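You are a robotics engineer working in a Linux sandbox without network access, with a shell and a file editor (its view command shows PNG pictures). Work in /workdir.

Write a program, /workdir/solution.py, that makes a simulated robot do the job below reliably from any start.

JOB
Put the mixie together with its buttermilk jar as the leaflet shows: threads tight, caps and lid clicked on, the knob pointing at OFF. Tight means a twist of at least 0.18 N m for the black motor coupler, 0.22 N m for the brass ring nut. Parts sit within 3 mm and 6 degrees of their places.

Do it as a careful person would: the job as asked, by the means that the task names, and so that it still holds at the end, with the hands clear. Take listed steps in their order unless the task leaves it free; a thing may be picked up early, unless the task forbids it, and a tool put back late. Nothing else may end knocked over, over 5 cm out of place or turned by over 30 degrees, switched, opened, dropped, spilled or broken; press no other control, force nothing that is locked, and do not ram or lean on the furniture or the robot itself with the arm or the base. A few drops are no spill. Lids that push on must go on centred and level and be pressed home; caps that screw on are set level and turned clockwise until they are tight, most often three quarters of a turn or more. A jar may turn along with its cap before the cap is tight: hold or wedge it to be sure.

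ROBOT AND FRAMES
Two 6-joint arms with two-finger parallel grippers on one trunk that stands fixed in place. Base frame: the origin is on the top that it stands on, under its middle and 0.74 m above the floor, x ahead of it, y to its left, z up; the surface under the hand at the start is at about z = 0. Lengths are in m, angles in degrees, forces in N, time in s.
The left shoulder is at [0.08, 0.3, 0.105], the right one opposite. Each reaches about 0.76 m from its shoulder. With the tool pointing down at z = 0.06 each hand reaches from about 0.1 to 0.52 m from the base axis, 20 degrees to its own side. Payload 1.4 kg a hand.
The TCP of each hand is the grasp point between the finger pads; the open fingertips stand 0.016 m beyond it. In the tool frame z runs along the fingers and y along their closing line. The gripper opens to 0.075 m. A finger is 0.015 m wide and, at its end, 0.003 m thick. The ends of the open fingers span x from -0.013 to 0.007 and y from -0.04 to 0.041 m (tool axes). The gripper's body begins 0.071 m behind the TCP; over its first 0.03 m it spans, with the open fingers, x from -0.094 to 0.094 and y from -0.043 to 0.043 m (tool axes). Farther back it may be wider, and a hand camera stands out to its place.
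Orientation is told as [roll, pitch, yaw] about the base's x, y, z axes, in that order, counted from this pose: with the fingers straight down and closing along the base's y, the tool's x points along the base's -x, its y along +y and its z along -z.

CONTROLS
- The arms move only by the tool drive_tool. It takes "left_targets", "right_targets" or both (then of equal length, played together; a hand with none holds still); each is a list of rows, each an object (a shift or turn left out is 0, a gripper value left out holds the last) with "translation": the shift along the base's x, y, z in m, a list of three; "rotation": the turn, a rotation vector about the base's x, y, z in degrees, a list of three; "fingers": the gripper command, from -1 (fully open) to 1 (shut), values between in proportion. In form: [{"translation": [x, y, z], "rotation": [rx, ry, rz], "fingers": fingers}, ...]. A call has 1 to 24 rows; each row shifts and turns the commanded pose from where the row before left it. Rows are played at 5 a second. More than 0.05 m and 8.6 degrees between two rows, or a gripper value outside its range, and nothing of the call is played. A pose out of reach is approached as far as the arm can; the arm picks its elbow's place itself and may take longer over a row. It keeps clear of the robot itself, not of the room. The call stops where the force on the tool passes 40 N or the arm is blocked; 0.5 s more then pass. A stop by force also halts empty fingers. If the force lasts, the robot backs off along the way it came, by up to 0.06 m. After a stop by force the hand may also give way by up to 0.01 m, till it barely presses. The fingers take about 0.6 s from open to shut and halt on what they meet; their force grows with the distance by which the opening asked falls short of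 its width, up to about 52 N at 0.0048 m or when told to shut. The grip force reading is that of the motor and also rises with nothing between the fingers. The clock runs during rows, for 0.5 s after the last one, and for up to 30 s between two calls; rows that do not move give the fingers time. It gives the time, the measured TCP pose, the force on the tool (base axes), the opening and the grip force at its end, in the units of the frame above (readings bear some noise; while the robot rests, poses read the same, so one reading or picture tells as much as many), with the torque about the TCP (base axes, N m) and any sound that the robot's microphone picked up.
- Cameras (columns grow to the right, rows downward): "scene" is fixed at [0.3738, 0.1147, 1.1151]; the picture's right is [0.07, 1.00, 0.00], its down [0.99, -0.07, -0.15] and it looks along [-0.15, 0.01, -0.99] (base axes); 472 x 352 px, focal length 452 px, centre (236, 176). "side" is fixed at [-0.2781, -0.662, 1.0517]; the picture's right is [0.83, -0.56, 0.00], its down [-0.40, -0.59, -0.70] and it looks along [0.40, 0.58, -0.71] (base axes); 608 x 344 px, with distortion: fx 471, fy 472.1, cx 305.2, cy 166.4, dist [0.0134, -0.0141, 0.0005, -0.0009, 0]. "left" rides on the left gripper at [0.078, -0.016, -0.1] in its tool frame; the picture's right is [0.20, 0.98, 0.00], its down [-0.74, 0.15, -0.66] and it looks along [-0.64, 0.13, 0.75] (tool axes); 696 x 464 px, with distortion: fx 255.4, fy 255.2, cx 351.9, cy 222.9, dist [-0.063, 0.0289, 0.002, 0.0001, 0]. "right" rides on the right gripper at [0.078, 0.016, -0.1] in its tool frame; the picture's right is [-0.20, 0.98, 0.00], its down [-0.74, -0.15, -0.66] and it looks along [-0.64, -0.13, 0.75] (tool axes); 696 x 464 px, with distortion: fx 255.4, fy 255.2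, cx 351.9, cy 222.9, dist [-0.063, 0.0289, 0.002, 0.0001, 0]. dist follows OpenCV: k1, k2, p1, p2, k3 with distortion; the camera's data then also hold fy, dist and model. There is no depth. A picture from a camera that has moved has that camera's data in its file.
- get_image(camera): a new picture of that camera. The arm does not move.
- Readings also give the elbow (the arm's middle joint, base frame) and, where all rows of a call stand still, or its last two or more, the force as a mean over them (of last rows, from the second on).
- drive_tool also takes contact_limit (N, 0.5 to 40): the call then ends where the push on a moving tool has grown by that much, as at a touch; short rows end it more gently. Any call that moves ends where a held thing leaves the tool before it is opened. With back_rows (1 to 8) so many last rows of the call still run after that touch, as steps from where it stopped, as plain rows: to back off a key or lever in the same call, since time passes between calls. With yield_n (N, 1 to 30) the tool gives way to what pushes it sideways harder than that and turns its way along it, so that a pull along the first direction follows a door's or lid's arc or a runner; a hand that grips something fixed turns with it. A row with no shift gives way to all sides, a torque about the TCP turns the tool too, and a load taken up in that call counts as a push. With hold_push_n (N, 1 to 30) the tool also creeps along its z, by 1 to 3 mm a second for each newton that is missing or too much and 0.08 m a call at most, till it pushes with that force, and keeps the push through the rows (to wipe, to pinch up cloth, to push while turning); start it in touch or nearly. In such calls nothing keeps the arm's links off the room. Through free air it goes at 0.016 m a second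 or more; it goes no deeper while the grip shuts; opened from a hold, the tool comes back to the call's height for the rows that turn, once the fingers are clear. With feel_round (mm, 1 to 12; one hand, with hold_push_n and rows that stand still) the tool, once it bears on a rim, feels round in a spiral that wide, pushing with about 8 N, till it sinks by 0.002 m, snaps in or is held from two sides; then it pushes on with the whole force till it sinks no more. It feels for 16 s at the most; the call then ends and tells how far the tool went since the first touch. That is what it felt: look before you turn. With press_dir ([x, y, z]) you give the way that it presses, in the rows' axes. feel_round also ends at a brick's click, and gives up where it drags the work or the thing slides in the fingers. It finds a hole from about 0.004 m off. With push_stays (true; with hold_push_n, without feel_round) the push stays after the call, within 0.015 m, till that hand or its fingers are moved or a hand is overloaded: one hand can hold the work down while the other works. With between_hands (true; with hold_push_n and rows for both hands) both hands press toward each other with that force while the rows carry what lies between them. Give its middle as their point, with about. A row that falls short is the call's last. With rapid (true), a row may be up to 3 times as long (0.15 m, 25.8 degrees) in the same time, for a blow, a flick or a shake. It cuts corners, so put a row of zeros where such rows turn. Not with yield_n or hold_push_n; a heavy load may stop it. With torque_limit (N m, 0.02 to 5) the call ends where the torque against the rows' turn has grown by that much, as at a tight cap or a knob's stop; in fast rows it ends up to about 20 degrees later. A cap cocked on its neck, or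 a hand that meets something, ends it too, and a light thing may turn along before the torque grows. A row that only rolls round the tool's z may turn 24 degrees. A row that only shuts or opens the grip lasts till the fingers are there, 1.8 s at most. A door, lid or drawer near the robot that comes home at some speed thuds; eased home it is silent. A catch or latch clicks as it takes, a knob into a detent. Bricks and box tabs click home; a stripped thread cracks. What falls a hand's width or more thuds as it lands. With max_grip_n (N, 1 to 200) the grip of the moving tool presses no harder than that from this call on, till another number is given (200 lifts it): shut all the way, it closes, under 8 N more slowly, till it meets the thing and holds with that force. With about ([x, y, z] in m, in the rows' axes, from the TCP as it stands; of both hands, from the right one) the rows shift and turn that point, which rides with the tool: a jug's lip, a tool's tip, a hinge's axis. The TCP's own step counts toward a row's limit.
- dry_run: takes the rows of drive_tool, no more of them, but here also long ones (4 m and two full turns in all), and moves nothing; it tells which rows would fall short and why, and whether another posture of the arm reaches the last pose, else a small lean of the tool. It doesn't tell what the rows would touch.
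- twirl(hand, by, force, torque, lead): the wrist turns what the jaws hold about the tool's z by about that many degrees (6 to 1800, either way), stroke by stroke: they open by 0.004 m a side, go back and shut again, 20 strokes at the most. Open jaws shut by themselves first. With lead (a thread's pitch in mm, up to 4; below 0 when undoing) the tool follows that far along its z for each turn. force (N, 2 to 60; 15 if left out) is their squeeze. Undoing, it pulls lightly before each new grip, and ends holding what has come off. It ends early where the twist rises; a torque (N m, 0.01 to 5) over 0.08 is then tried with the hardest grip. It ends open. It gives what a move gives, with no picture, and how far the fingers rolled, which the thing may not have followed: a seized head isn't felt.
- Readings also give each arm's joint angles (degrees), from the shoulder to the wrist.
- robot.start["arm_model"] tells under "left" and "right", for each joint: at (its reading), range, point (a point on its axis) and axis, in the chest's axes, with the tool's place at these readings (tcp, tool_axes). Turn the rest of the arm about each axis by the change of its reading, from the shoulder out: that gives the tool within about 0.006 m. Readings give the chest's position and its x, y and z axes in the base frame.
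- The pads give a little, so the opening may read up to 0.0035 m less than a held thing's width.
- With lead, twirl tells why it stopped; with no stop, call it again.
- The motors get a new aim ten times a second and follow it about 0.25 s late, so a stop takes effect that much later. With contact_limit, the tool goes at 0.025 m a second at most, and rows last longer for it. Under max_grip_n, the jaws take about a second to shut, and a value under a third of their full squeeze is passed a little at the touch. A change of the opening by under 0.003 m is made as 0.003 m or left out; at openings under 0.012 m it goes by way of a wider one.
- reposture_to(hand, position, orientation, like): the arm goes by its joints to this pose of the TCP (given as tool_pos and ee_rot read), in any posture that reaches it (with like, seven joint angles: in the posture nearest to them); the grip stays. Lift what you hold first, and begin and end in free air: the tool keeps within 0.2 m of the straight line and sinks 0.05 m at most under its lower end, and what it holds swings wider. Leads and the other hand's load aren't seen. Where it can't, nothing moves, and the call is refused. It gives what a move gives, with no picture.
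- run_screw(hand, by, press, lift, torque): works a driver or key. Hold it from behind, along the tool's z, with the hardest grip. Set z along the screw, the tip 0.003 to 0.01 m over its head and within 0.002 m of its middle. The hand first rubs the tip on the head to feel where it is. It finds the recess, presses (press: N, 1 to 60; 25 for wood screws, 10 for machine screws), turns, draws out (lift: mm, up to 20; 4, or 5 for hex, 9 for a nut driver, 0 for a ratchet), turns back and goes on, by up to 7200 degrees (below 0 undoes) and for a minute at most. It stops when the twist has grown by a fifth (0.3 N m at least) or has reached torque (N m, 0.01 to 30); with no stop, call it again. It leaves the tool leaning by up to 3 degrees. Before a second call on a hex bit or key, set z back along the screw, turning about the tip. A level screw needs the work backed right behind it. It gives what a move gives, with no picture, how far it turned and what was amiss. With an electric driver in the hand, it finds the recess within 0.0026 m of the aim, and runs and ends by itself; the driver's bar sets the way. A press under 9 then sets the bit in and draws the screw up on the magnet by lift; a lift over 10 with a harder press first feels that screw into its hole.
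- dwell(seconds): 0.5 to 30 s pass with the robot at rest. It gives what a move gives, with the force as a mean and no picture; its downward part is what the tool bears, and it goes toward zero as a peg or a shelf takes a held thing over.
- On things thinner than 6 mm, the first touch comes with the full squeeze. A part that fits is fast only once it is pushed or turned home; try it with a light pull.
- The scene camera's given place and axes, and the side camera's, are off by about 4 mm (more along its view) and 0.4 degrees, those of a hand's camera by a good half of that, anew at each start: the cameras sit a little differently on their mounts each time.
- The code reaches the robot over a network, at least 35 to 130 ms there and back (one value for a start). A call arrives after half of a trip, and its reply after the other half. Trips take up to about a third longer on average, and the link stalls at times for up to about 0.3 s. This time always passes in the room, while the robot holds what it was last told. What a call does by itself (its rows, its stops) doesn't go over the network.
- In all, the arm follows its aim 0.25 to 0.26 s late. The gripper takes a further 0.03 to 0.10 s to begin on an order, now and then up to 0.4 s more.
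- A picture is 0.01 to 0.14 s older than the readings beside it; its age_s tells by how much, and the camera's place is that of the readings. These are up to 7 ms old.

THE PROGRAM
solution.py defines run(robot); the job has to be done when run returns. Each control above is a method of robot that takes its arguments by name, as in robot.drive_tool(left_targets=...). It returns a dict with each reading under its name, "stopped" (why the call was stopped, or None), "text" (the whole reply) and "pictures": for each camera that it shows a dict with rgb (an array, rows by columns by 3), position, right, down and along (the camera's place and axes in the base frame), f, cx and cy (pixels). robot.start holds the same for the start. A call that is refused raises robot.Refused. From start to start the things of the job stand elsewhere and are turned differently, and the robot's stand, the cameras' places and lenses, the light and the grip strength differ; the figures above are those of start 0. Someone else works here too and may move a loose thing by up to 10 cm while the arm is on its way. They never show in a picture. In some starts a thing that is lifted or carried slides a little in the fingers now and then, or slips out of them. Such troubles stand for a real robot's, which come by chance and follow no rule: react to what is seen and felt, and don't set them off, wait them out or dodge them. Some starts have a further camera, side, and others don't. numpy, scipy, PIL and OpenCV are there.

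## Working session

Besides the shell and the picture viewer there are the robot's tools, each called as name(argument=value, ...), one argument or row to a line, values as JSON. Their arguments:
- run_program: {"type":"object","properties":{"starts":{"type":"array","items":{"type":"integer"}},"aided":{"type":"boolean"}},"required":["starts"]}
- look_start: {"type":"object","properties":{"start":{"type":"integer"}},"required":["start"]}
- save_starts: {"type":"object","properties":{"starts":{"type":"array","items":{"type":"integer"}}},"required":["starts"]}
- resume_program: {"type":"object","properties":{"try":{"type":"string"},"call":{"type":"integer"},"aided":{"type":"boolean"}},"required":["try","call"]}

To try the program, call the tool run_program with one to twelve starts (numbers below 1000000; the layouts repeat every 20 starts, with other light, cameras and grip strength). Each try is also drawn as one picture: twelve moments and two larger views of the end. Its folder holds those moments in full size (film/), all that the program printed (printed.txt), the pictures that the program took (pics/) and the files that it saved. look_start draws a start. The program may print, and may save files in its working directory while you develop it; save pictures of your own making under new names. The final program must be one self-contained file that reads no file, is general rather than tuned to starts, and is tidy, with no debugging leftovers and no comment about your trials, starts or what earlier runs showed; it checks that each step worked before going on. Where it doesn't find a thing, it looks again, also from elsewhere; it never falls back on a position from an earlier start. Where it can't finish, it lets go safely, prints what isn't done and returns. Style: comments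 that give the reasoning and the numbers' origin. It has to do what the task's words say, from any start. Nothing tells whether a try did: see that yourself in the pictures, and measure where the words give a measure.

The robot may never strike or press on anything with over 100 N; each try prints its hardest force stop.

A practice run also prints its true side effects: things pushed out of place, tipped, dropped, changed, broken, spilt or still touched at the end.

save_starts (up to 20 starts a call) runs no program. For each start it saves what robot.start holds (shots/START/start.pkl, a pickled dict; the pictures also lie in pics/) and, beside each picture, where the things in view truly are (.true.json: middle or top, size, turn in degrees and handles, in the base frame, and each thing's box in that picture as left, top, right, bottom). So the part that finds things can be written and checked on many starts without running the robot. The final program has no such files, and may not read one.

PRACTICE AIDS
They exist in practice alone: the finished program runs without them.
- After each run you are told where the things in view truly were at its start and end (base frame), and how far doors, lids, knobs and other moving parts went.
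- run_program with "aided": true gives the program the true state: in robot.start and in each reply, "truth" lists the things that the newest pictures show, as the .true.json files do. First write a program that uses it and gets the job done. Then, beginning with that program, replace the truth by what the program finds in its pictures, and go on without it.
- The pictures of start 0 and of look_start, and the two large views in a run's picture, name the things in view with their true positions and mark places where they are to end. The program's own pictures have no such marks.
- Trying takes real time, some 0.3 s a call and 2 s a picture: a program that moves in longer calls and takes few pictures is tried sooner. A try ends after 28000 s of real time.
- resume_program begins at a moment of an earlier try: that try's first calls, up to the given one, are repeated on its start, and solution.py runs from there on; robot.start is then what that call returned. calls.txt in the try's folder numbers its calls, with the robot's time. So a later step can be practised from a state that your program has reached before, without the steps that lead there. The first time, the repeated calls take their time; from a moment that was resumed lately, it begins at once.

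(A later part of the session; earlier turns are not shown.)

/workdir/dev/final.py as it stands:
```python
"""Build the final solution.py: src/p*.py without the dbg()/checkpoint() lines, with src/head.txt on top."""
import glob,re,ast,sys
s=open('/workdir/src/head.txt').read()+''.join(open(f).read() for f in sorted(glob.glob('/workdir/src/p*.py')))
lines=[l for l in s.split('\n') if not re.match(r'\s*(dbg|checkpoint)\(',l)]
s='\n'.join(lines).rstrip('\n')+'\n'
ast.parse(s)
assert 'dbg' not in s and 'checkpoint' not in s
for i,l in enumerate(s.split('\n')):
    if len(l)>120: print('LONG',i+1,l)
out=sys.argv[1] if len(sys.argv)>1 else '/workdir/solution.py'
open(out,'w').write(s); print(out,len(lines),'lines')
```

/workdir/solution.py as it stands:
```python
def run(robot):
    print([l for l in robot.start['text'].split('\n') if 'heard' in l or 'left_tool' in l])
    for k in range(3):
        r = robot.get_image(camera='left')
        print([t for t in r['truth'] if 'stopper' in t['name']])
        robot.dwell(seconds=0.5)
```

```bash
cd /workdir && python3 dev/final.py && wc solution.py && diff solution.py old/final_056.py && echo same; ls
```

```text
/workdir/solution.py 1999 lines
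  1998  13098 101361 solution.py
same
dev
old
pics
runs
shots
solution.py
src
start0
```

run_program(
  starts=[269,270,271,272,273,274,275,276,277,278,305,308],
)

```text
start 269: the program ran to its end; ended at 1527 s after 873 calls; force stops 0; side effects: none; picture: runs/059_start269/film.png
truly, at the start (base frame, m): mixie motor middle [0.277, 0.11, 0.059], turned -92.0 degrees; grey drip shield middle [0.242, -0.065, 0.008], turned -90.0 degrees; jar spindle middle [0.242, -0.225, 0.042], turned -90.0 degrees; black jar foot middle [0.227, 0.48, 0.037], turned -85.0 degrees; red seal middle [0.223, 0.304, 0.015], turned -85.0 degrees; steel mixie jar middle [0.396, 0.462, 0.038], turned -85.0 degrees; orange spacer middle [0.313, 0.311, 0.016], turned -85.0 degrees; wavy whipper middle [0.332, -0.16, 0.01], turned -90.0 degrees; black motor coupler middle [0.242, -0.145, 0.014], turned -90.0 degrees; brass ring nut middle [0.332, -0.07, 0.01], turned -90.0 degrees; blue spindle cap middle [0.332, -0.25, 0.013], turned -90.0 degrees; white jar lid middle [0.442, -0.11, 0.018], turned -90.0 degrees; red lid stopper middle [0.447, -0.26, 0.015], turned -90.0 degrees; speed knob middle [0.408, 0.318, 0.013], turned -85.0 degrees; teal tray middle [0.325, 0.412, 0.011], turned -85.0 degrees; dark green tray middle [0.357, -0.17, 0.007], turned -90.0 degrees
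truly, at the end (base frame, m): mixie motor middle [0.277, 0.11, 0.059], turned -92.0 degrees; grey drip shield middle [0.307, 0.11, 0.104], turned -63.0 degrees; jar spindle middle [0.307, 0.109, 0.157], turned -60.0 degrees; black jar foot middle [0.306, 0.107, 0.133], turned 148.0 degrees; red seal middle [0.307, 0.11, 0.145], turned -155.0 degrees; steel mixie jar middle [0.305, 0.087, 0.182], turned -92.0 degrees; orange spacer middle [0.308, 0.109, 0.169], turned -126.0 degrees; wavy whipper middle [0.308, 0.109, 0.179], turned -61.0 degrees; black motor coupler middle [0.307, 0.109, 0.117], turned -45.0 degrees; brass ring nut middle [0.307, 0.109, 0.157], turned -96.0 degrees; blue spindle cap middle [0.307, 0.109, 0.194], turned -64.0 degrees; white jar lid middle [0.306, 0.109, 0.224], turned -82.0 degrees; red lid stopper middle [0.306, 0.109, 0.24], turned -37.0 degrees; speed knob middle [0.195, 0.113, 0.051], turned -92.0 degrees; dishcloth middle [0.156, -0.497, 0.019], its own corners [[0.114, -0.474, 0.001], [0.111, -0.553, 0.007], [0.253, -0.544, 0.002], [0.3, -0.422, 0.001]], 27% lying open; teal tray middle [0.325, 0.412, 0.011], turned -85.0 degrees
The mixie is put together.

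start 270: the program ran to its end; ended at 1566 s after 860 calls; force stops 0; side effects: none; picture: runs/059_start270/film.png
truly, at the start (base frame, m): mixie motor middle [0.292, 0.101, 0.059], turned -84.0 degrees; grey drip shield middle [0.242, -0.065, 0.008], turned -90.0 degrees; jar spindle middle [0.242, -0.225, 0.042], turned -90.0 degrees; black jar foot middle [0.243, 0.489, 0.037], turned -89.0 degrees; red seal middle [0.23, 0.314, 0.015], turned -89.0 degrees; steel mixie jar middle [0.411, 0.462, 0.038], turned -89.0 degrees; orange spacer middle [0.32, 0.316, 0.016], turned -89.0 degrees; wavy whipper middle [0.332, -0.16, 0.01], turned -90.0 degrees; black motor coupler middle [0.242, -0.145, 0.014], turned -90.0 degrees; brass ring nut middle [0.332, -0.07, 0.01], turned -90.0 degrees; blue spindle cap middle [0.332, -0.25, 0.013], turned -90.0 degrees; white jar lid middle [0.442, -0.11, 0.018], turned -90.0 degrees; red lid stopper middle [0.447, -0.26, 0.015], turned -90.0 degrees; speed knob middle [0.415, 0.319, 0.013], turned -89.0 degrees; teal tray middle [0.337, 0.417, 0.011], turned -89.0 degrees; dark green tray middle [0.357, -0.17, 0.007], turned -90.0 degrees
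truly, at the end (base frame, m): mixie motor middle [0.292, 0.101, 0.059], turned -84.0 degrees; grey drip shield middle [0.322, 0.104, 0.104], turned -60.0 degrees; jar spindle middle [0.322, 0.104, 0.157], turned -54.0 degrees; black jar foot middle [0.321, 0.101, 0.133], turned 156.0 degrees; red seal middle [0.322, 0.104, 0.145], turned -162.0 degrees; steel mixie jar middle [0.323, 0.081, 0.182], turned -85.0 degrees; orange spacer middle [0.322, 0.104, 0.169], turned -130.0 degrees; wavy whipper middle [0.322, 0.104, 0.179], turned -62.0 degrees; black motor coupler middle [0.322, 0.104, 0.117], turned -56.0 degrees; brass ring nut middle [0.322, 0.103, 0.157], turned -96.0 degrees; blue spindle cap middle [0.322, 0.104, 0.194], turned -62.0 degrees; white jar lid middle [0.322, 0.102, 0.224], turned -96.0 degrees; red lid stopper middle [0.322, 0.102, 0.24], turned -39.0 degrees; speed knob middle [0.21, 0.092, 0.051], turned -84.0 degrees; dishcloth middle [0.156, -0.497, 0.019], its own corners [[0.114, -0.474, 0.001], [0.111, -0.553, 0.007], [0.253, -0.544, 0.002], [0.3, -0.422, 0.001]], 27% lying open; teal tray middle [0.337, 0.417, 0.011], turned -89.0 degrees
The mixie is put together.

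start 271: the program ran to its end; ended at 1661 s after 940 calls; force stops 0; side effects: none; picture: runs/059_start271/film.png
truly, at the start (base frame, m): mixie motor middle [0.284, 0.11, 0.059], turned -96.0 degrees; grey drip shield middle [0.242, -0.065, 0.008], turned -90.0 degrees; jar spindle middle [0.242, -0.225, 0.042], turned -90.0 degrees; black jar foot middle [0.265, 0.465, 0.037], turned -90.0 degrees; red seal middle [0.247, 0.29, 0.015], turned -90.0 degrees; steel mixie jar middle [0.432, 0.434, 0.038], turned -90.0 degrees; orange spacer middle [0.337, 0.29, 0.016], turned -90.0 degrees; wavy whipper middle [0.332, -0.16, 0.01], turned -90.0 degrees; black motor coupler middle [0.242, -0.145, 0.014], turned -90.0 degrees; brass ring nut middle [0.332, -0.07, 0.01], turned -90.0 degrees; blue spindle cap middle [0.332, -0.25, 0.013], turned -90.0 degrees; white jar lid middle [0.442, -0.11, 0.018], turned -90.0 degrees; red lid stopper middle [0.447, -0.26, 0.015], turned -90.0 degrees; speed knob middle [0.432, 0.29, 0.013], turned -90.0 degrees; teal tray middle [0.357, 0.39, 0.011], turned -90.0 degrees; dark green tray middle [0.357, -0.17, 0.007], turned -90.0 degrees
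truly, at the end (base frame, m): mixie motor middle [0.284, 0.11, 0.059], turned -96.0 degrees; grey drip shield middle [0.314, 0.107, 0.104], turned -62.0 degrees; black jar foot middle [0.312, 0.105, 0.133], turned 144.0 degrees; red seal middle [0.313, 0.107, 0.145], turned -141.0 degrees; steel mixie jar middle [0.31, 0.085, 0.182], turned -97.0 degrees; orange spacer middle [0.314, 0.107, 0.169], turned -125.0 degrees; black motor coupler middle [0.314, 0.107, 0.117], turned -49.0 degrees; brass ring nut middle [0.313, 0.107, 0.157], turned -96.0 degrees; blue spindle cap middle [0.313, 0.107, 0.194], turned -62.0 degrees; white jar lid middle [0.312, 0.107, 0.224], turned -81.0 degrees; red lid stopper middle [0.312, 0.107, 0.24], turned -56.0 degrees; speed knob middle [0.202, 0.119, 0.051], turned -96.0 degrees; dishcloth middle [0.156, -0.497, 0.019], its own corners [[0.114, -0.474, 0.001], [0.111, -0.553, 0.007], [0.253, -0.544, 0.002], [0.3, -0.422, 0.001]], 27% lying open; teal tray middle [0.357, 0.39, 0.011], turned -90.0 degrees; dark green tray middle [0.357, -0.17, 0.007], turned -90.0 degrees
foot: the foot slipped out of the fingers
The mixie is put together.

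start 272: the program ran to its end; ended at 1575 s after 889 calls; force stops 0; side effects: none; picture: runs/059_start272/film.png
truly, at the start (base frame, m): mixie motor middle [0.313, 0.104, 0.059], turned -85.0 degrees; grey drip shield middle [0.234, -0.061, 0.008], turned -91.0 degrees; jar spindle middle [0.23, -0.221, 0.042], turned -91.0 degrees; black jar foot middle [0.23, 0.463, 0.037], turned -86.0 degrees; red seal middle [0.224, 0.288, 0.015], turned -86.0 degrees; steel mixie jar middle [0.399, 0.443, 0.038], turned -86.0 degrees; orange spacer middle [0.314, 0.294, 0.016], turned -86.0 degrees; wavy whipper middle [0.322, -0.158, 0.01], turned -91.0 degrees; black motor coupler middle [0.232, -0.141, 0.014], turned -91.0 degrees; brass ring nut middle [0.324, -0.068, 0.01], turned -91.0 degrees; blue spindle cap middle [0.32, -0.248, 0.013], turned -91.0 degrees; white jar lid middle [0.433, -0.111, 0.018], turned -91.0 degrees; red lid stopper middle [0.435, -0.261, 0.015], turned -91.0 degrees; speed knob middle [0.408, 0.3, 0.013], turned -86.0 degrees; teal tray middle [0.327, 0.395, 0.011], turned -86.0 degrees; dark green tray middle [0.347, -0.169, 0.007], turned -91.0 degrees
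truly, at the end (base frame, m): mixie motor middle [0.216, 0.118, 0.059], turned -81.0 degrees; grey drip shield middle [0.245, 0.123, 0.104], turned -69.0 degrees; black jar foot middle [0.244, 0.12, 0.133], turned 159.0 degrees; red seal middle [0.245, 0.122, 0.145], turned -158.0 degrees; steel mixie jar middle [0.247, 0.102, 0.182], turned -82.0 degrees; orange spacer middle [0.245, 0.122, 0.169], turned -128.0 degrees; black motor coupler middle [0.246, 0.123, 0.117], turned -52.0 degrees; brass ring nut middle [0.245, 0.122, 0.157], turned -103.0 degrees; blue spindle cap middle [0.246, 0.123, 0.194], turned -39.0 degrees; white jar lid middle [0.244, 0.123, 0.224], turned -87.0 degrees; red lid stopper middle [0.244, 0.123, 0.24], turned -32.0 degrees; speed knob middle [0.134, 0.105, 0.051], turned -81.0 degrees; dishcloth middle [0.156, -0.497, 0.019], its own corners [[0.114, -0.474, 0.001], [0.111, -0.553, 0.007], [0.253, -0.544, 0.002], [0.3, -0.422, 0.001]], 27% lying open; teal tray middle [0.327, 0.395, 0.011], turned -86.0 degrees; dark green tray middle [0.347, -0.169, 0.007], turned -91.0 degrees
nut: the jar has left its place
The mixie is put together.

start 273: the program ran to its end; ended at 1487 s after 847 calls; force stops 0; side effects: none; picture: runs/059_start273/film.png
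truly, at the start (base frame, m): mixie motor middle [0.327, 0.094, 0.059], turned -87.0 degrees; grey drip shield middle [0.236, -0.07, 0.008], turned -97.0 degrees; jar spindle middle [0.215, -0.229, 0.042], turned -97.0 degrees; black jar foot middle [0.237, 0.482, 0.037], turned -86.0 degrees; red seal middle [0.233, 0.307, 0.015], turned -86.0 degrees; steel mixie jar middle [0.406, 0.464, 0.038], turned -86.0 degrees; orange spacer middle [0.323, 0.314, 0.016], turned -86.0 degrees; wavy whipper middle [0.313, -0.176, 0.01], turned -97.0 degrees; black motor coupler middle [0.226, -0.149, 0.014], turned -97.0 degrees; brass ring nut middle [0.325, -0.087, 0.01], turned -97.0 degrees; blue spindle cap middle [0.301, -0.265, 0.013], turned -97.0 degrees; white jar lid middle [0.428, -0.141, 0.018], turned -97.0 degrees; red lid stopper middle [0.414, -0.29, 0.015], turned -97.0 degrees; speed knob middle [0.417, 0.321, 0.013], turned -86.0 degrees; dark green tray middle [0.336, -0.189, 0.007], turned -97.0 degrees; teal tray middle [0.335, 0.415, 0.011], turned -86.0 degrees
truly, at the end (base frame, m): mixie motor middle [0.327, 0.094, 0.059], turned -87.0 degrees; grey drip shield middle [0.357, 0.096, 0.104], turned -64.0 degrees; black jar foot middle [0.356, 0.093, 0.133], turned 152.0 degrees; red seal middle [0.358, 0.094, 0.146], turned -144.0 degrees; steel mixie jar middle [0.357, 0.073, 0.182], turned -90.0 degrees; orange spacer middle [0.357, 0.095, 0.169], turned -120.0 degrees; black motor coupler middle [0.357, 0.096, 0.117], turned -62.0 degrees; brass ring nut middle [0.357, 0.095, 0.157], turned -84.0 degrees; blue spindle cap middle [0.357, 0.095, 0.194], turned -53.0 degrees; white jar lid middle [0.357, 0.094, 0.224], turned -81.0 degrees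; red lid stopper middle [0.357, 0.094, 0.24], turned -18.0 degrees; speed knob middle [0.244, 0.09, 0.051], turned -87.0 degrees; dishcloth middle [0.156, -0.497, 0.019], its own corners [[0.114, -0.474, 0.001], [0.111, -0.553, 0.007], [0.253, -0.544, 0.002], [0.3, -0.422, 0.001]], 27% lying open; teal tray middle [0.335, 0.415, 0.011], turned -86.0 degrees; dark green tray middle [0.336, -0.189, 0.007], turned -97.0 degrees
The mixie is put together.

start 274: the program ran to its end; ended at 1446 s after 817 calls; force stops 0; side effects: none; picture: runs/059_start274/film.png
truly, at the start (base frame, m): mixie motor middle [0.316, 0.101, 0.059], turned -89.0 degrees; grey drip shield middle [0.233, -0.058, 0.008], turned -95.0 degrees; jar spindle middle [0.218, -0.217, 0.042], turned -95.0 degrees; black jar foot middle [0.226, 0.466, 0.037], turned -83.0 degrees; red seal middle [0.231, 0.291, 0.015], turned -83.0 degrees; steel mixie jar middle [0.396, 0.457, 0.038], turned -83.0 degrees; orange spacer middle [0.32, 0.302, 0.016], turned -83.0 degrees; wavy whipper middle [0.314, -0.161, 0.01], turned -95.0 degrees; black motor coupler middle [0.226, -0.138, 0.014], turned -95.0 degrees; brass ring nut middle [0.322, -0.071, 0.01], turned -95.0 degrees; blue spindle cap middle [0.306, -0.25, 0.013], turned -95.0 degrees; white jar lid middle [0.428, -0.12, 0.018], turned -95.0 degrees; red lid stopper middle [0.42, -0.27, 0.015], turned -95.0 degrees; speed knob middle [0.415, 0.314, 0.013], turned -83.0 degrees; teal tray middle [0.327, 0.404, 0.011], turned -83.0 degrees; dark green tray middle [0.338, -0.173, 0.007], turned -95.0 degrees
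truly, at the end (base frame, m): mixie motor middle [0.316, 0.101, 0.059], turned -89.0 degrees; grey drip shield middle [0.346, 0.102, 0.104], turned -66.0 degrees; black jar foot middle [0.344, 0.099, 0.133], turned 151.0 degrees; red seal middle [0.344, 0.101, 0.145], turned -144.0 degrees; steel mixie jar middle [0.345, 0.079, 0.182], turned -89.0 degrees; orange spacer middle [0.345, 0.101, 0.169], turned -113.0 degrees; wavy whipper middle [0.345, 0.101, 0.179], turned -67.0 degrees; black motor coupler middle [0.346, 0.102, 0.117], turned -59.0 degrees; brass ring nut middle [0.345, 0.101, 0.157], turned -84.0 degrees; blue spindle cap middle [0.345, 0.101, 0.194], turned -64.0 degrees; white jar lid middle [0.345, 0.1, 0.224], turned -97.0 degrees; red lid stopper middle [0.345, 0.1, 0.24], turned -13.0 degrees; speed knob middle [0.233, 0.1, 0.051], turned -89.0 degrees; dishcloth middle [0.156, -0.497, 0.019], its own corners [[0.114, -0.474, 0.001], [0.111, -0.553, 0.007], [0.253, -0.544, 0.002], [0.3, -0.422, 0.001]], 27% lying open; teal tray middle [0.327, 0.404, 0.011], turned -83.0 degrees; dark green tray middle [0.338, -0.173, 0.007], turned -95.0 degrees
The mixie is put together.

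start 275: the program ran to its end; ended at 1496 s after 824 calls; force stops 0; side effects: none; picture: runs/059_start275/film.png
truly, at the start (base frame, m): mixie motor middle [0.296, 0.122, 0.059], turned -86.0 degrees; grey drip shield middle [0.235, -0.058, 0.008], turned -89.0 degrees; jar spindle middle [0.239, -0.218, 0.042], turned -89.0 degrees; black jar foot middle [0.253, 0.478, 0.037], turned -89.0 degrees; red seal middle [0.238, 0.302, 0.015], turned -89.0 degrees; steel mixie jar middle [0.421, 0.449, 0.038], turned -89.0 degrees; orange spacer middle [0.328, 0.304, 0.016], turned -89.0 degrees; wavy whipper middle [0.327, -0.151, 0.01], turned -89.0 degrees; black motor coupler middle [0.237, -0.138, 0.014], turned -89.0 degrees; brass ring nut middle [0.325, -0.061, 0.01], turned -89.0 degrees; blue spindle cap middle [0.329, -0.241, 0.013], turned -89.0 degrees; white jar lid middle [0.436, -0.098, 0.018], turned -89.0 degrees; red lid stopper middle [0.444, -0.248, 0.015], turned -89.0 degrees; speed knob middle [0.423, 0.305, 0.013], turned -89.0 degrees; teal tray middle [0.347, 0.404, 0.011], turned -89.0 degrees; dark green tray middle [0.352, -0.16, 0.007], turned -89.0 degrees
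truly, at the end (base frame, m): mixie motor middle [0.296, 0.122, 0.059], turned -86.0 degrees; grey drip shield middle [0.326, 0.124, 0.104], turned -56.0 degrees; black jar foot middle [0.326, 0.121, 0.133], turned 154.0 degrees; red seal middle [0.327, 0.123, 0.145], turned -139.0 degrees; steel mixie jar middle [0.328, 0.102, 0.182], turned -85.0 degrees; orange spacer middle [0.327, 0.124, 0.169], turned -123.0 degrees; wavy whipper middle [0.327, 0.124, 0.179], turned -52.0 degrees; black motor coupler middle [0.326, 0.124, 0.117], turned -36.0 degrees; brass ring nut middle [0.327, 0.123, 0.157], turned -76.0 degrees; blue spindle cap middle [0.327, 0.124, 0.194], turned -57.0 degrees; white jar lid middle [0.327, 0.123, 0.224], turned -69.0 degrees; red lid stopper middle [0.327, 0.123, 0.24], turned -19.0 degrees; speed knob middle [0.214, 0.115, 0.051], turned -86.0 degrees; dishcloth middle [0.156, -0.497, 0.019], its own corners [[0.114, -0.474, 0.001], [0.111, -0.553, 0.007], [0.253, -0.544, 0.002], [0.3, -0.422, 0.001]], 27% lying open; teal tray middle [0.347, 0.404, 0.011], turned -89.0 degrees; dark green tray middle [0.352, -0.16, 0.007], turned -89.0 degrees
lid: the lid was moved
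The mixie is put together.

start 276: the program ran to its end; ended at 1431 s after 803 calls; force stops 0; side effects: none; picture: runs/059_start276/film.png
truly, at the start (base frame, m): mixie motor middle [0.313, 0.103, 0.059], turned -83.0 degrees; grey drip shield middle [0.227, -0.067, 0.008], turned -91.0 degrees; jar spindle middle [0.223, -0.227, 0.042], turned -91.0 degrees; black jar foot middle [0.217, 0.48, 0.037], turned -82.0 degrees; red seal middle [0.224, 0.304, 0.015], turned -82.0 degrees; steel mixie jar middle [0.387, 0.473, 0.038], turned -82.0 degrees; orange spacer middle [0.313, 0.317, 0.016], turned -82.0 degrees; wavy whipper middle [0.315, -0.164, 0.01], turned -91.0 degrees; black motor coupler middle [0.225, -0.147, 0.014], turned -91.0 degrees; brass ring nut middle [0.317, -0.074, 0.01], turned -91.0 degrees; blue spindle cap middle [0.313, -0.254, 0.013], turned -91.0 degrees; white jar lid middle [0.426, -0.117, 0.018], turned -91.0 degrees; red lid stopper middle [0.427, -0.267, 0.015], turned -91.0 degrees; speed knob middle [0.407, 0.33, 0.013], turned -82.0 degrees; dark green tray middle [0.34, -0.174, 0.007], turned -91.0 degrees; teal tray middle [0.319, 0.419, 0.011], turned -82.0 degrees
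truly, at the end (base frame, m): mixie motor middle [0.313, 0.103, 0.059], turned -83.0 degrees; grey drip shield middle [0.342, 0.107, 0.104], turned -59.0 degrees; jar spindle middle [0.342, 0.107, 0.157], turned -54.0 degrees; black jar foot middle [0.341, 0.104, 0.133], turned 157.0 degrees; red seal middle [0.343, 0.106, 0.145], turned -148.0 degrees; steel mixie jar middle [0.344, 0.085, 0.182], turned -82.0 degrees; orange spacer middle [0.343, 0.106, 0.169], turned -118.0 degrees; wavy whipper middle [0.343, 0.106, 0.179], turned -60.0 degrees; black motor coupler middle [0.343, 0.107, 0.117], turned -54.0 degrees; brass ring nut middle [0.342, 0.106, 0.157], turned -76.0 degrees; blue spindle cap middle [0.342, 0.107, 0.194], turned -60.0 degrees; white jar lid middle [0.342, 0.106, 0.224], turned -78.0 degrees; red lid stopper middle [0.342, 0.106, 0.24], turned -12.0 degrees; speed knob middle [0.23, 0.093, 0.051], turned -83.0 degrees; dishcloth middle [0.156, -0.497, 0.019], its own corners [[0.114, -0.474, 0.001], [0.111, -0.553, 0.007], [0.253, -0.544, 0.002], [0.3, -0.422, 0.001]], 27% lying open; teal tray middle [0.319, 0.419, 0.011], turned -82.0 degrees
The mixie is put together.

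start 277: the program ran to its end; ended at 1529 s after 852 calls; force stops 0; side effects: none; picture: runs/059_start277/film.png
truly, at the start (base frame, m): mixie motor middle [0.305, 0.104, 0.059], turned -92.0 degrees; grey drip shield middle [0.229, -0.068, 0.008], turned -91.0 degrees; jar spindle middle [0.228, -0.228, 0.042], turned -91.0 degrees; black jar foot middle [0.242, 0.468, 0.037], turned -93.0 degrees; red seal middle [0.216, 0.294, 0.015], turned -93.0 degrees; steel mixie jar middle [0.408, 0.429, 0.038], turned -93.0 degrees; orange spacer middle [0.306, 0.29, 0.016], turned -93.0 degrees; wavy whipper middle [0.318, -0.164, 0.01], turned -91.0 degrees; black motor coupler middle [0.228, -0.148, 0.014], turned -91.0 degrees; brass ring nut middle [0.319, -0.074, 0.01], turned -91.0 degrees; blue spindle cap middle [0.317, -0.254, 0.013], turned -91.0 degrees; white jar lid middle [0.429, -0.115, 0.018], turned -91.0 degrees; red lid stopper middle [0.432, -0.265, 0.015], turned -91.0 degrees; speed knob middle [0.401, 0.285, 0.013], turned -93.0 degrees; teal tray middle [0.331, 0.389, 0.011], turned -93.0 degrees; dark green tray middle [0.343, -0.174, 0.007], turned -91.0 degrees
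truly, at the end (base frame, m): mixie motor middle [0.305, 0.104, 0.059], turned -92.0 degrees; grey drip shield middle [0.335, 0.104, 0.104], turned -58.0 degrees; jar spindle middle [0.336, 0.104, 0.157], turned -57.0 degrees; black jar foot middle [0.334, 0.101, 0.133], turned 148.0 degrees; red seal middle [0.335, 0.104, 0.145], turned -157.0 degrees; steel mixie jar middle [0.334, 0.083, 0.182], turned -93.0 degrees; orange spacer middle [0.336, 0.104, 0.169], turned -125.0 degrees; wavy whipper middle [0.336, 0.104, 0.179], turned -55.0 degrees; blue spindle cap middle [0.336, 0.104, 0.194], turned -59.0 degrees; white jar lid middle [0.335, 0.104, 0.224], turned -92.0 degrees; red lid stopper middle [0.335, 0.104, 0.24], turned -12.0 degrees; speed knob middle [0.222, 0.107, 0.051], turned -93.0 degrees; dishcloth middle [0.156, -0.497, 0.019], its own corners [[0.114, -0.474, 0.001], [0.111, -0.553, 0.007], [0.253, -0.544, 0.002], [0.3, -0.422, 0.001]], 27% lying open; teal tray middle [0.331, 0.389, 0.011], turned -93.0 degrees; dark green tray middle [0.343, -0.174, 0.007], turned -91.0 degrees
The mixie is put together.

start 278: the program ran to its end; ended at 1492 s after 845 calls; force stops 0; side effects: none; picture: runs/059_start278/film.png
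truly, at the start (base frame, m): mixie motor middle [0.291, 0.092, 0.059], turned -88.0 degrees; grey drip shield middle [0.242, -0.065, 0.008], turned -90.0 degrees; jar spindle middle [0.242, -0.225, 0.042], turned -90.0 degrees; black jar foot middle [0.254, 0.496, 0.037], turned -95.0 degrees; red seal middle [0.22, 0.323, 0.015], turned -95.0 degrees; steel mixie jar middle [0.418, 0.449, 0.038], turned -95.0 degrees; orange spacer middle [0.309, 0.314, 0.016], turned -95.0 degrees; wavy whipper middle [0.332, -0.16, 0.01], turned -90.0 degrees; black motor coupler middle [0.242, -0.145, 0.014], turned -90.0 degrees; brass ring nut middle [0.332, -0.07, 0.01], turned -90.0 degrees; blue spindle cap middle [0.332, -0.25, 0.013], turned -90.0 degrees; white jar lid middle [0.442, -0.11, 0.018], turned -90.0 degrees; red lid stopper middle [0.447, -0.26, 0.015], turned -90.0 degrees; speed knob middle [0.404, 0.305, 0.013], turned -95.0 degrees; teal tray middle [0.339, 0.412, 0.011], turned -95.0 degrees; dark green tray middle [0.357, -0.17, 0.007], turned -90.0 degrees
truly, at the end (base frame, m): mixie motor middle [0.292, 0.092, 0.059], turned -88.0 degrees; grey drip shield middle [0.322, 0.094, 0.104], turned -61.0 degrees; black jar foot middle [0.32, 0.091, 0.133], turned 152.0 degrees; red seal middle [0.32, 0.093, 0.145], turned -175.0 degrees; steel mixie jar middle [0.321, 0.072, 0.182], turned -89.0 degrees; orange spacer middle [0.322, 0.093, 0.169], turned -139.0 degrees; wavy whipper middle [0.322, 0.093, 0.179], turned -63.0 degrees; black motor coupler middle [0.322, 0.094, 0.117], turned -43.0 degrees; brass ring nut middle [0.321, 0.093, 0.157], turned -144.0 degrees; blue spindle cap middle [0.321, 0.093, 0.194], turned -65.0 degrees; white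 jar lid middle [0.32, 0.093, 0.224], turned -92.0 degrees; red lid stopper middle [0.32, 0.093, 0.24], turned -37.0 degrees; speed knob middle [0.209, 0.089, 0.051], turned -87.0 degrees; dishcloth middle [0.156, -0.497, 0.019], its own corners [[0.114, -0.474, 0.001], [0.111, -0.553, 0.007], [0.253, -0.544, 0.002], [0.3, -0.422, 0.001]], 27% lying open; teal tray middle [0.339, 0.412, 0.011], turned -95.0 degrees; dark green tray middle [0.357, -0.17, 0.007], turned -90.0 degrees
lid: the lid is not where it was
The mixie is put together.

start 305: the program ran to its end; ended at 1535 s after 919 calls; force stops 0; side effects: none; picture: runs/059_start305/film.png
truly, at the start (base frame, m): mixie motor middle [0.27, 0.007, 0.059], turned -95.0 degrees; grey drip shield middle [0.236, -0.159, 0.008], turned -92.0 degrees; jar spindle middle [0.231, -0.319, 0.042], turned -92.0 degrees; black jar foot middle [0.24, 0.357, 0.037], turned -92.0 degrees; red seal middle [0.217, 0.183, 0.015], turned -92.0 degrees; steel mixie jar middle [0.406, 0.321, 0.038], turned -92.0 degrees; orange spacer middle [0.307, 0.18, 0.016], turned -92.0 degrees; wavy whipper middle [0.323, -0.257, 0.01], turned -92.0 degrees; black motor coupler middle [0.234, -0.239, 0.014], turned -92.0 degrees; brass ring nut middle [0.326, -0.167, 0.01], turned -92.0 degrees; blue spindle cap middle [0.32, -0.347, 0.013], turned -92.0 degrees; white jar lid middle [0.435, -0.21, 0.018], turned -92.0 degrees; red lid stopper middle [0.435, -0.36, 0.015], turned -92.0 degrees; speed knob middle [0.402, 0.178, 0.013], turned -92.0 degrees; dark green tray middle [0.348, -0.268, 0.007], turned -92.0 degrees; teal tray middle [0.33, 0.28, 0.011], turned -92.0 degrees
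truly, at the end (base frame, m): mixie motor middle [0.27, 0.007, 0.059], turned -95.0 degrees; grey drip shield middle [0.299, 0.004, 0.104], turned -50.0 degrees; jar spindle middle [0.299, 0.004, 0.157], turned 1.0 degrees; black jar foot middle [0.297, 0.002, 0.133], turned 145.0 degrees; red seal middle [0.299, 0.004, 0.145], turned -122.0 degrees; steel mixie jar middle [0.296, -0.017, 0.182], turned -95.0 degrees; orange spacer middle [0.299, 0.004, 0.169], turned -120.0 degrees; wavy whipper middle [0.299, 0.004, 0.179], turned -50.0 degrees; black motor coupler middle [0.3, 0.004, 0.117], turned -46.0 degrees; brass ring nut middle [0.299, 0.004, 0.157], turned -75.0 degrees; blue spindle cap middle [0.299, 0.004, 0.194], turned -26.0 degrees; white jar lid middle [0.298, 0.004, 0.224], turned -52.0 degrees; red lid stopper middle [0.298, 0.004, 0.24], turned -27.0 degrees; speed knob middle [0.187, 0.013, 0.051], turned -95.0 degrees; dishcloth middle [0.156, -0.597, 0.019], its own corners [[0.114, -0.574, 0.001], [0.111, -0.653, 0.007], [0.253, -0.644, 0.002], [0.3, -0.522, 0.001]], 27% lying open; teal tray middle [0.33, 0.28, 0.011], turned -92.0 degrees
coupler: the right arm was stopped: stopped in row 1 (right hand): the held thing left the tool; the commanded pose is now the measured one
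The mixie is put together.

start 308: the program ran to its end; ended at 1410 s after 806 calls; force stops 0; side effects: none; picture: runs/059_start308/film.png
truly, at the start (base frame, m): mixie motor middle [0.287, 0.0, 0.059], turned -89.0 degrees; grey drip shield middle [0.226, -0.17, 0.008], turned -87.0 degrees; jar spindle middle [0.235, -0.329, 0.042], turned -87.0 degrees; black jar foot middle [0.212, 0.348, 0.037], turned -81.0 degrees; red seal middle [0.221, 0.172, 0.015], turned -81.0 degrees; steel mixie jar middle [0.383, 0.342, 0.038], turned -81.0 degrees; orange spacer middle [0.31, 0.185, 0.016], turned -81.0 degrees; wavy whipper middle [0.321, -0.26, 0.01], turned -87.0 degrees; black motor coupler middle [0.23, -0.25, 0.014], turned -87.0 degrees; brass ring nut middle [0.316, -0.17, 0.01], turned -87.0 degrees; blue spindle cap middle [0.326, -0.35, 0.013], turned -87.0 degrees; white jar lid middle [0.428, -0.204, 0.018], turned -87.0 degrees; red lid stopper middle [0.441, -0.353, 0.015], turned -87.0 degrees; speed knob middle [0.404, 0.2, 0.013], turned -81.0 degrees; dark green tray middle [0.346, -0.268, 0.007], turned -87.0 degrees; teal tray middle [0.315, 0.287, 0.011], turned -81.0 degrees
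truly, at the end (base frame, m): mixie motor middle [0.287, 0.0, 0.059], turned -89.0 degrees; grey drip shield middle [0.317, 0.0, 0.104], turned -75.0 degrees; jar spindle middle [0.316, 0.001, 0.157], turned -19.0 degrees; black jar foot middle [0.318, 0.001, 0.133], turned -89.0 degrees; red seal middle [0.315, 0.001, 0.145], turned -94.0 degrees; steel mixie jar middle [0.316, -0.02, 0.182], turned -89.0 degrees; wavy whipper middle [0.316, 0.001, 0.179], turned -46.0 degrees; black motor coupler middle [0.317, 0.0, 0.117], turned -48.0 degrees; brass ring nut middle [0.316, 0.001, 0.157], turned -128.0 degrees; blue spindle cap middle [0.316, 0.001, 0.194], turned -28.0 degrees; white jar lid middle [0.315, 0.001, 0.224], turned -54.0 degrees; red lid stopper middle [0.315, 0.001, 0.24], turned -30.0 degrees; speed knob middle [0.204, -0.002, 0.051], turned -89.0 degrees; dishcloth middle [0.156, -0.597, 0.019], its own corners [[0.114, -0.574, 0.001], [0.111, -0.653, 0.007], [0.253, -0.644, 0.002], [0.3, -0.522, 0.001]], 27% lying open; teal tray middle [0.315, 0.287, 0.011], turned -81.0 degrees; dark green tray middle [0.347, -0.268, 0.007], turned -87.0 degrees
The mixie is put together.
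```

View /workdir/runs/059_start272/film.png

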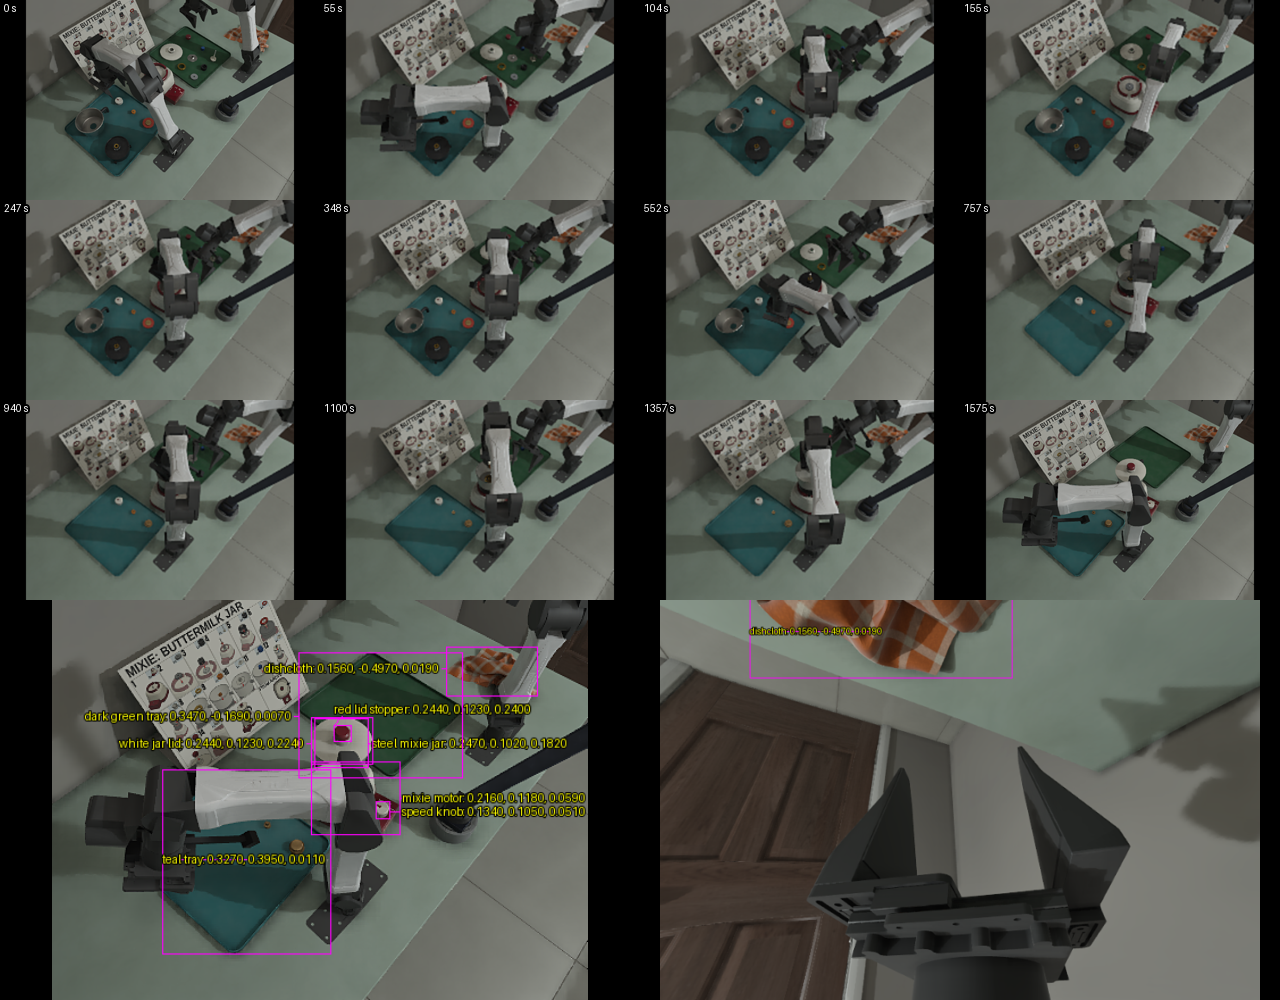

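View /workdir/runs/059_start305/film.png

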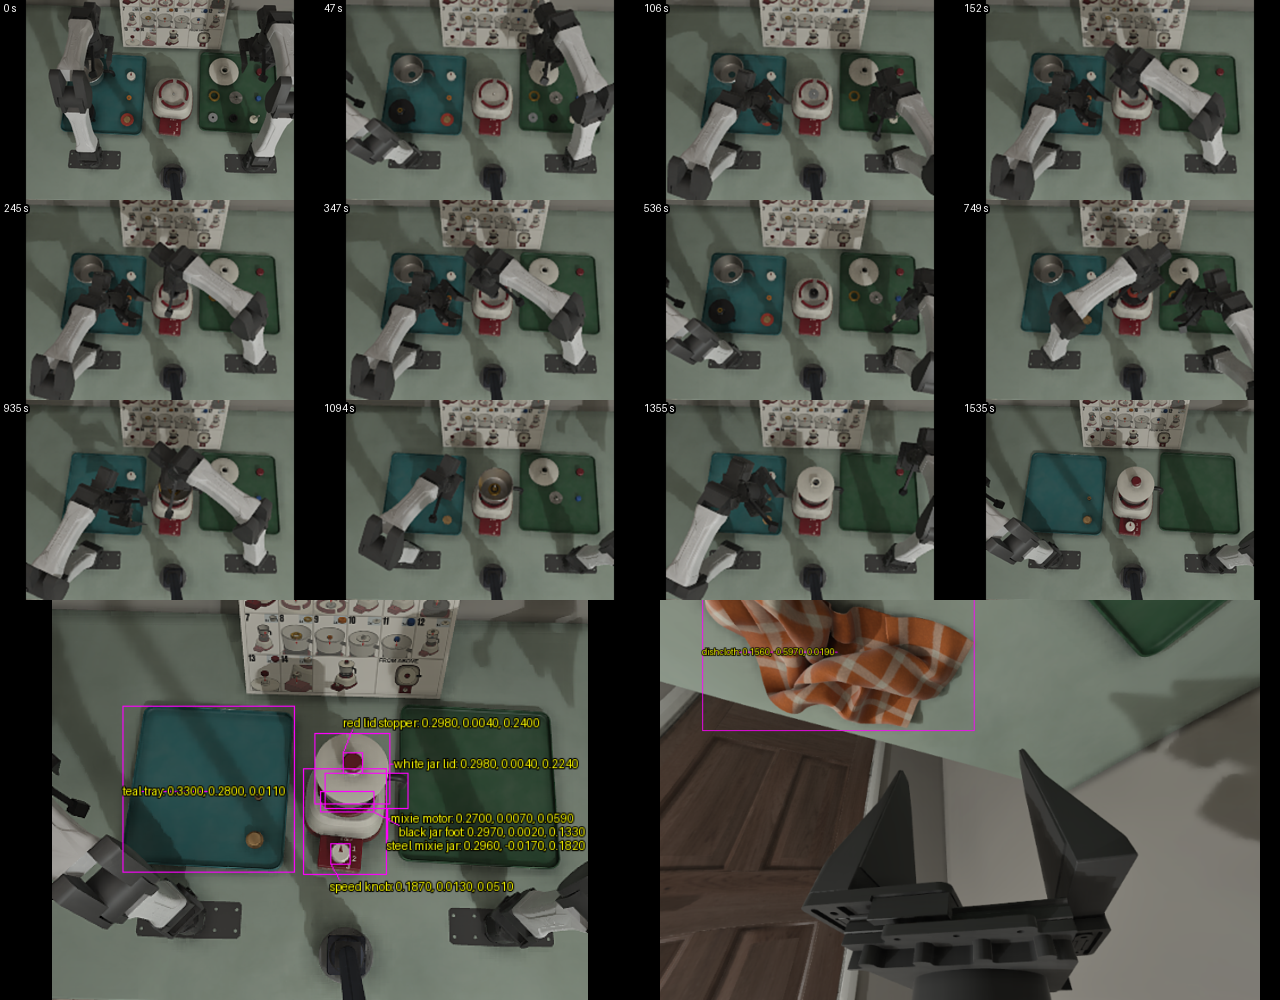

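```bash
cd /workdir && cp solution.py old/final_059.py && ls runs/059_start272 runs/059_start272/film && for s in 271 272 275 278 305; do echo == $s; cat runs/059_start$s/printed.txt; done
```

```text
runs/059_start272:
calls.txt
film
film.png
pics
printed.txt
solution.py

runs/059_start272/film:
00_0s.png
01_55s.png
02_104s.png
03_155s.png
04_247s.png
05_348s.png
06_552s.png
07_757s.png
08_940s.png
09_1100s.png
10_1357s.png
11_1575s.png
== 271
foot: the foot slipped out of the fingers
The mixie is put together.
== 272
nut: the jar has left its place
The mixie is put together.
== 275
lid: the lid was moved
The mixie is put together.
== 278
lid: the lid is not where it was
The mixie is put together.
== 305
coupler: the right arm was stopped: stopped in row 1 (right hand): the held thing left the tool; the commanded pose is now the measured one
The mixie is put together.
```

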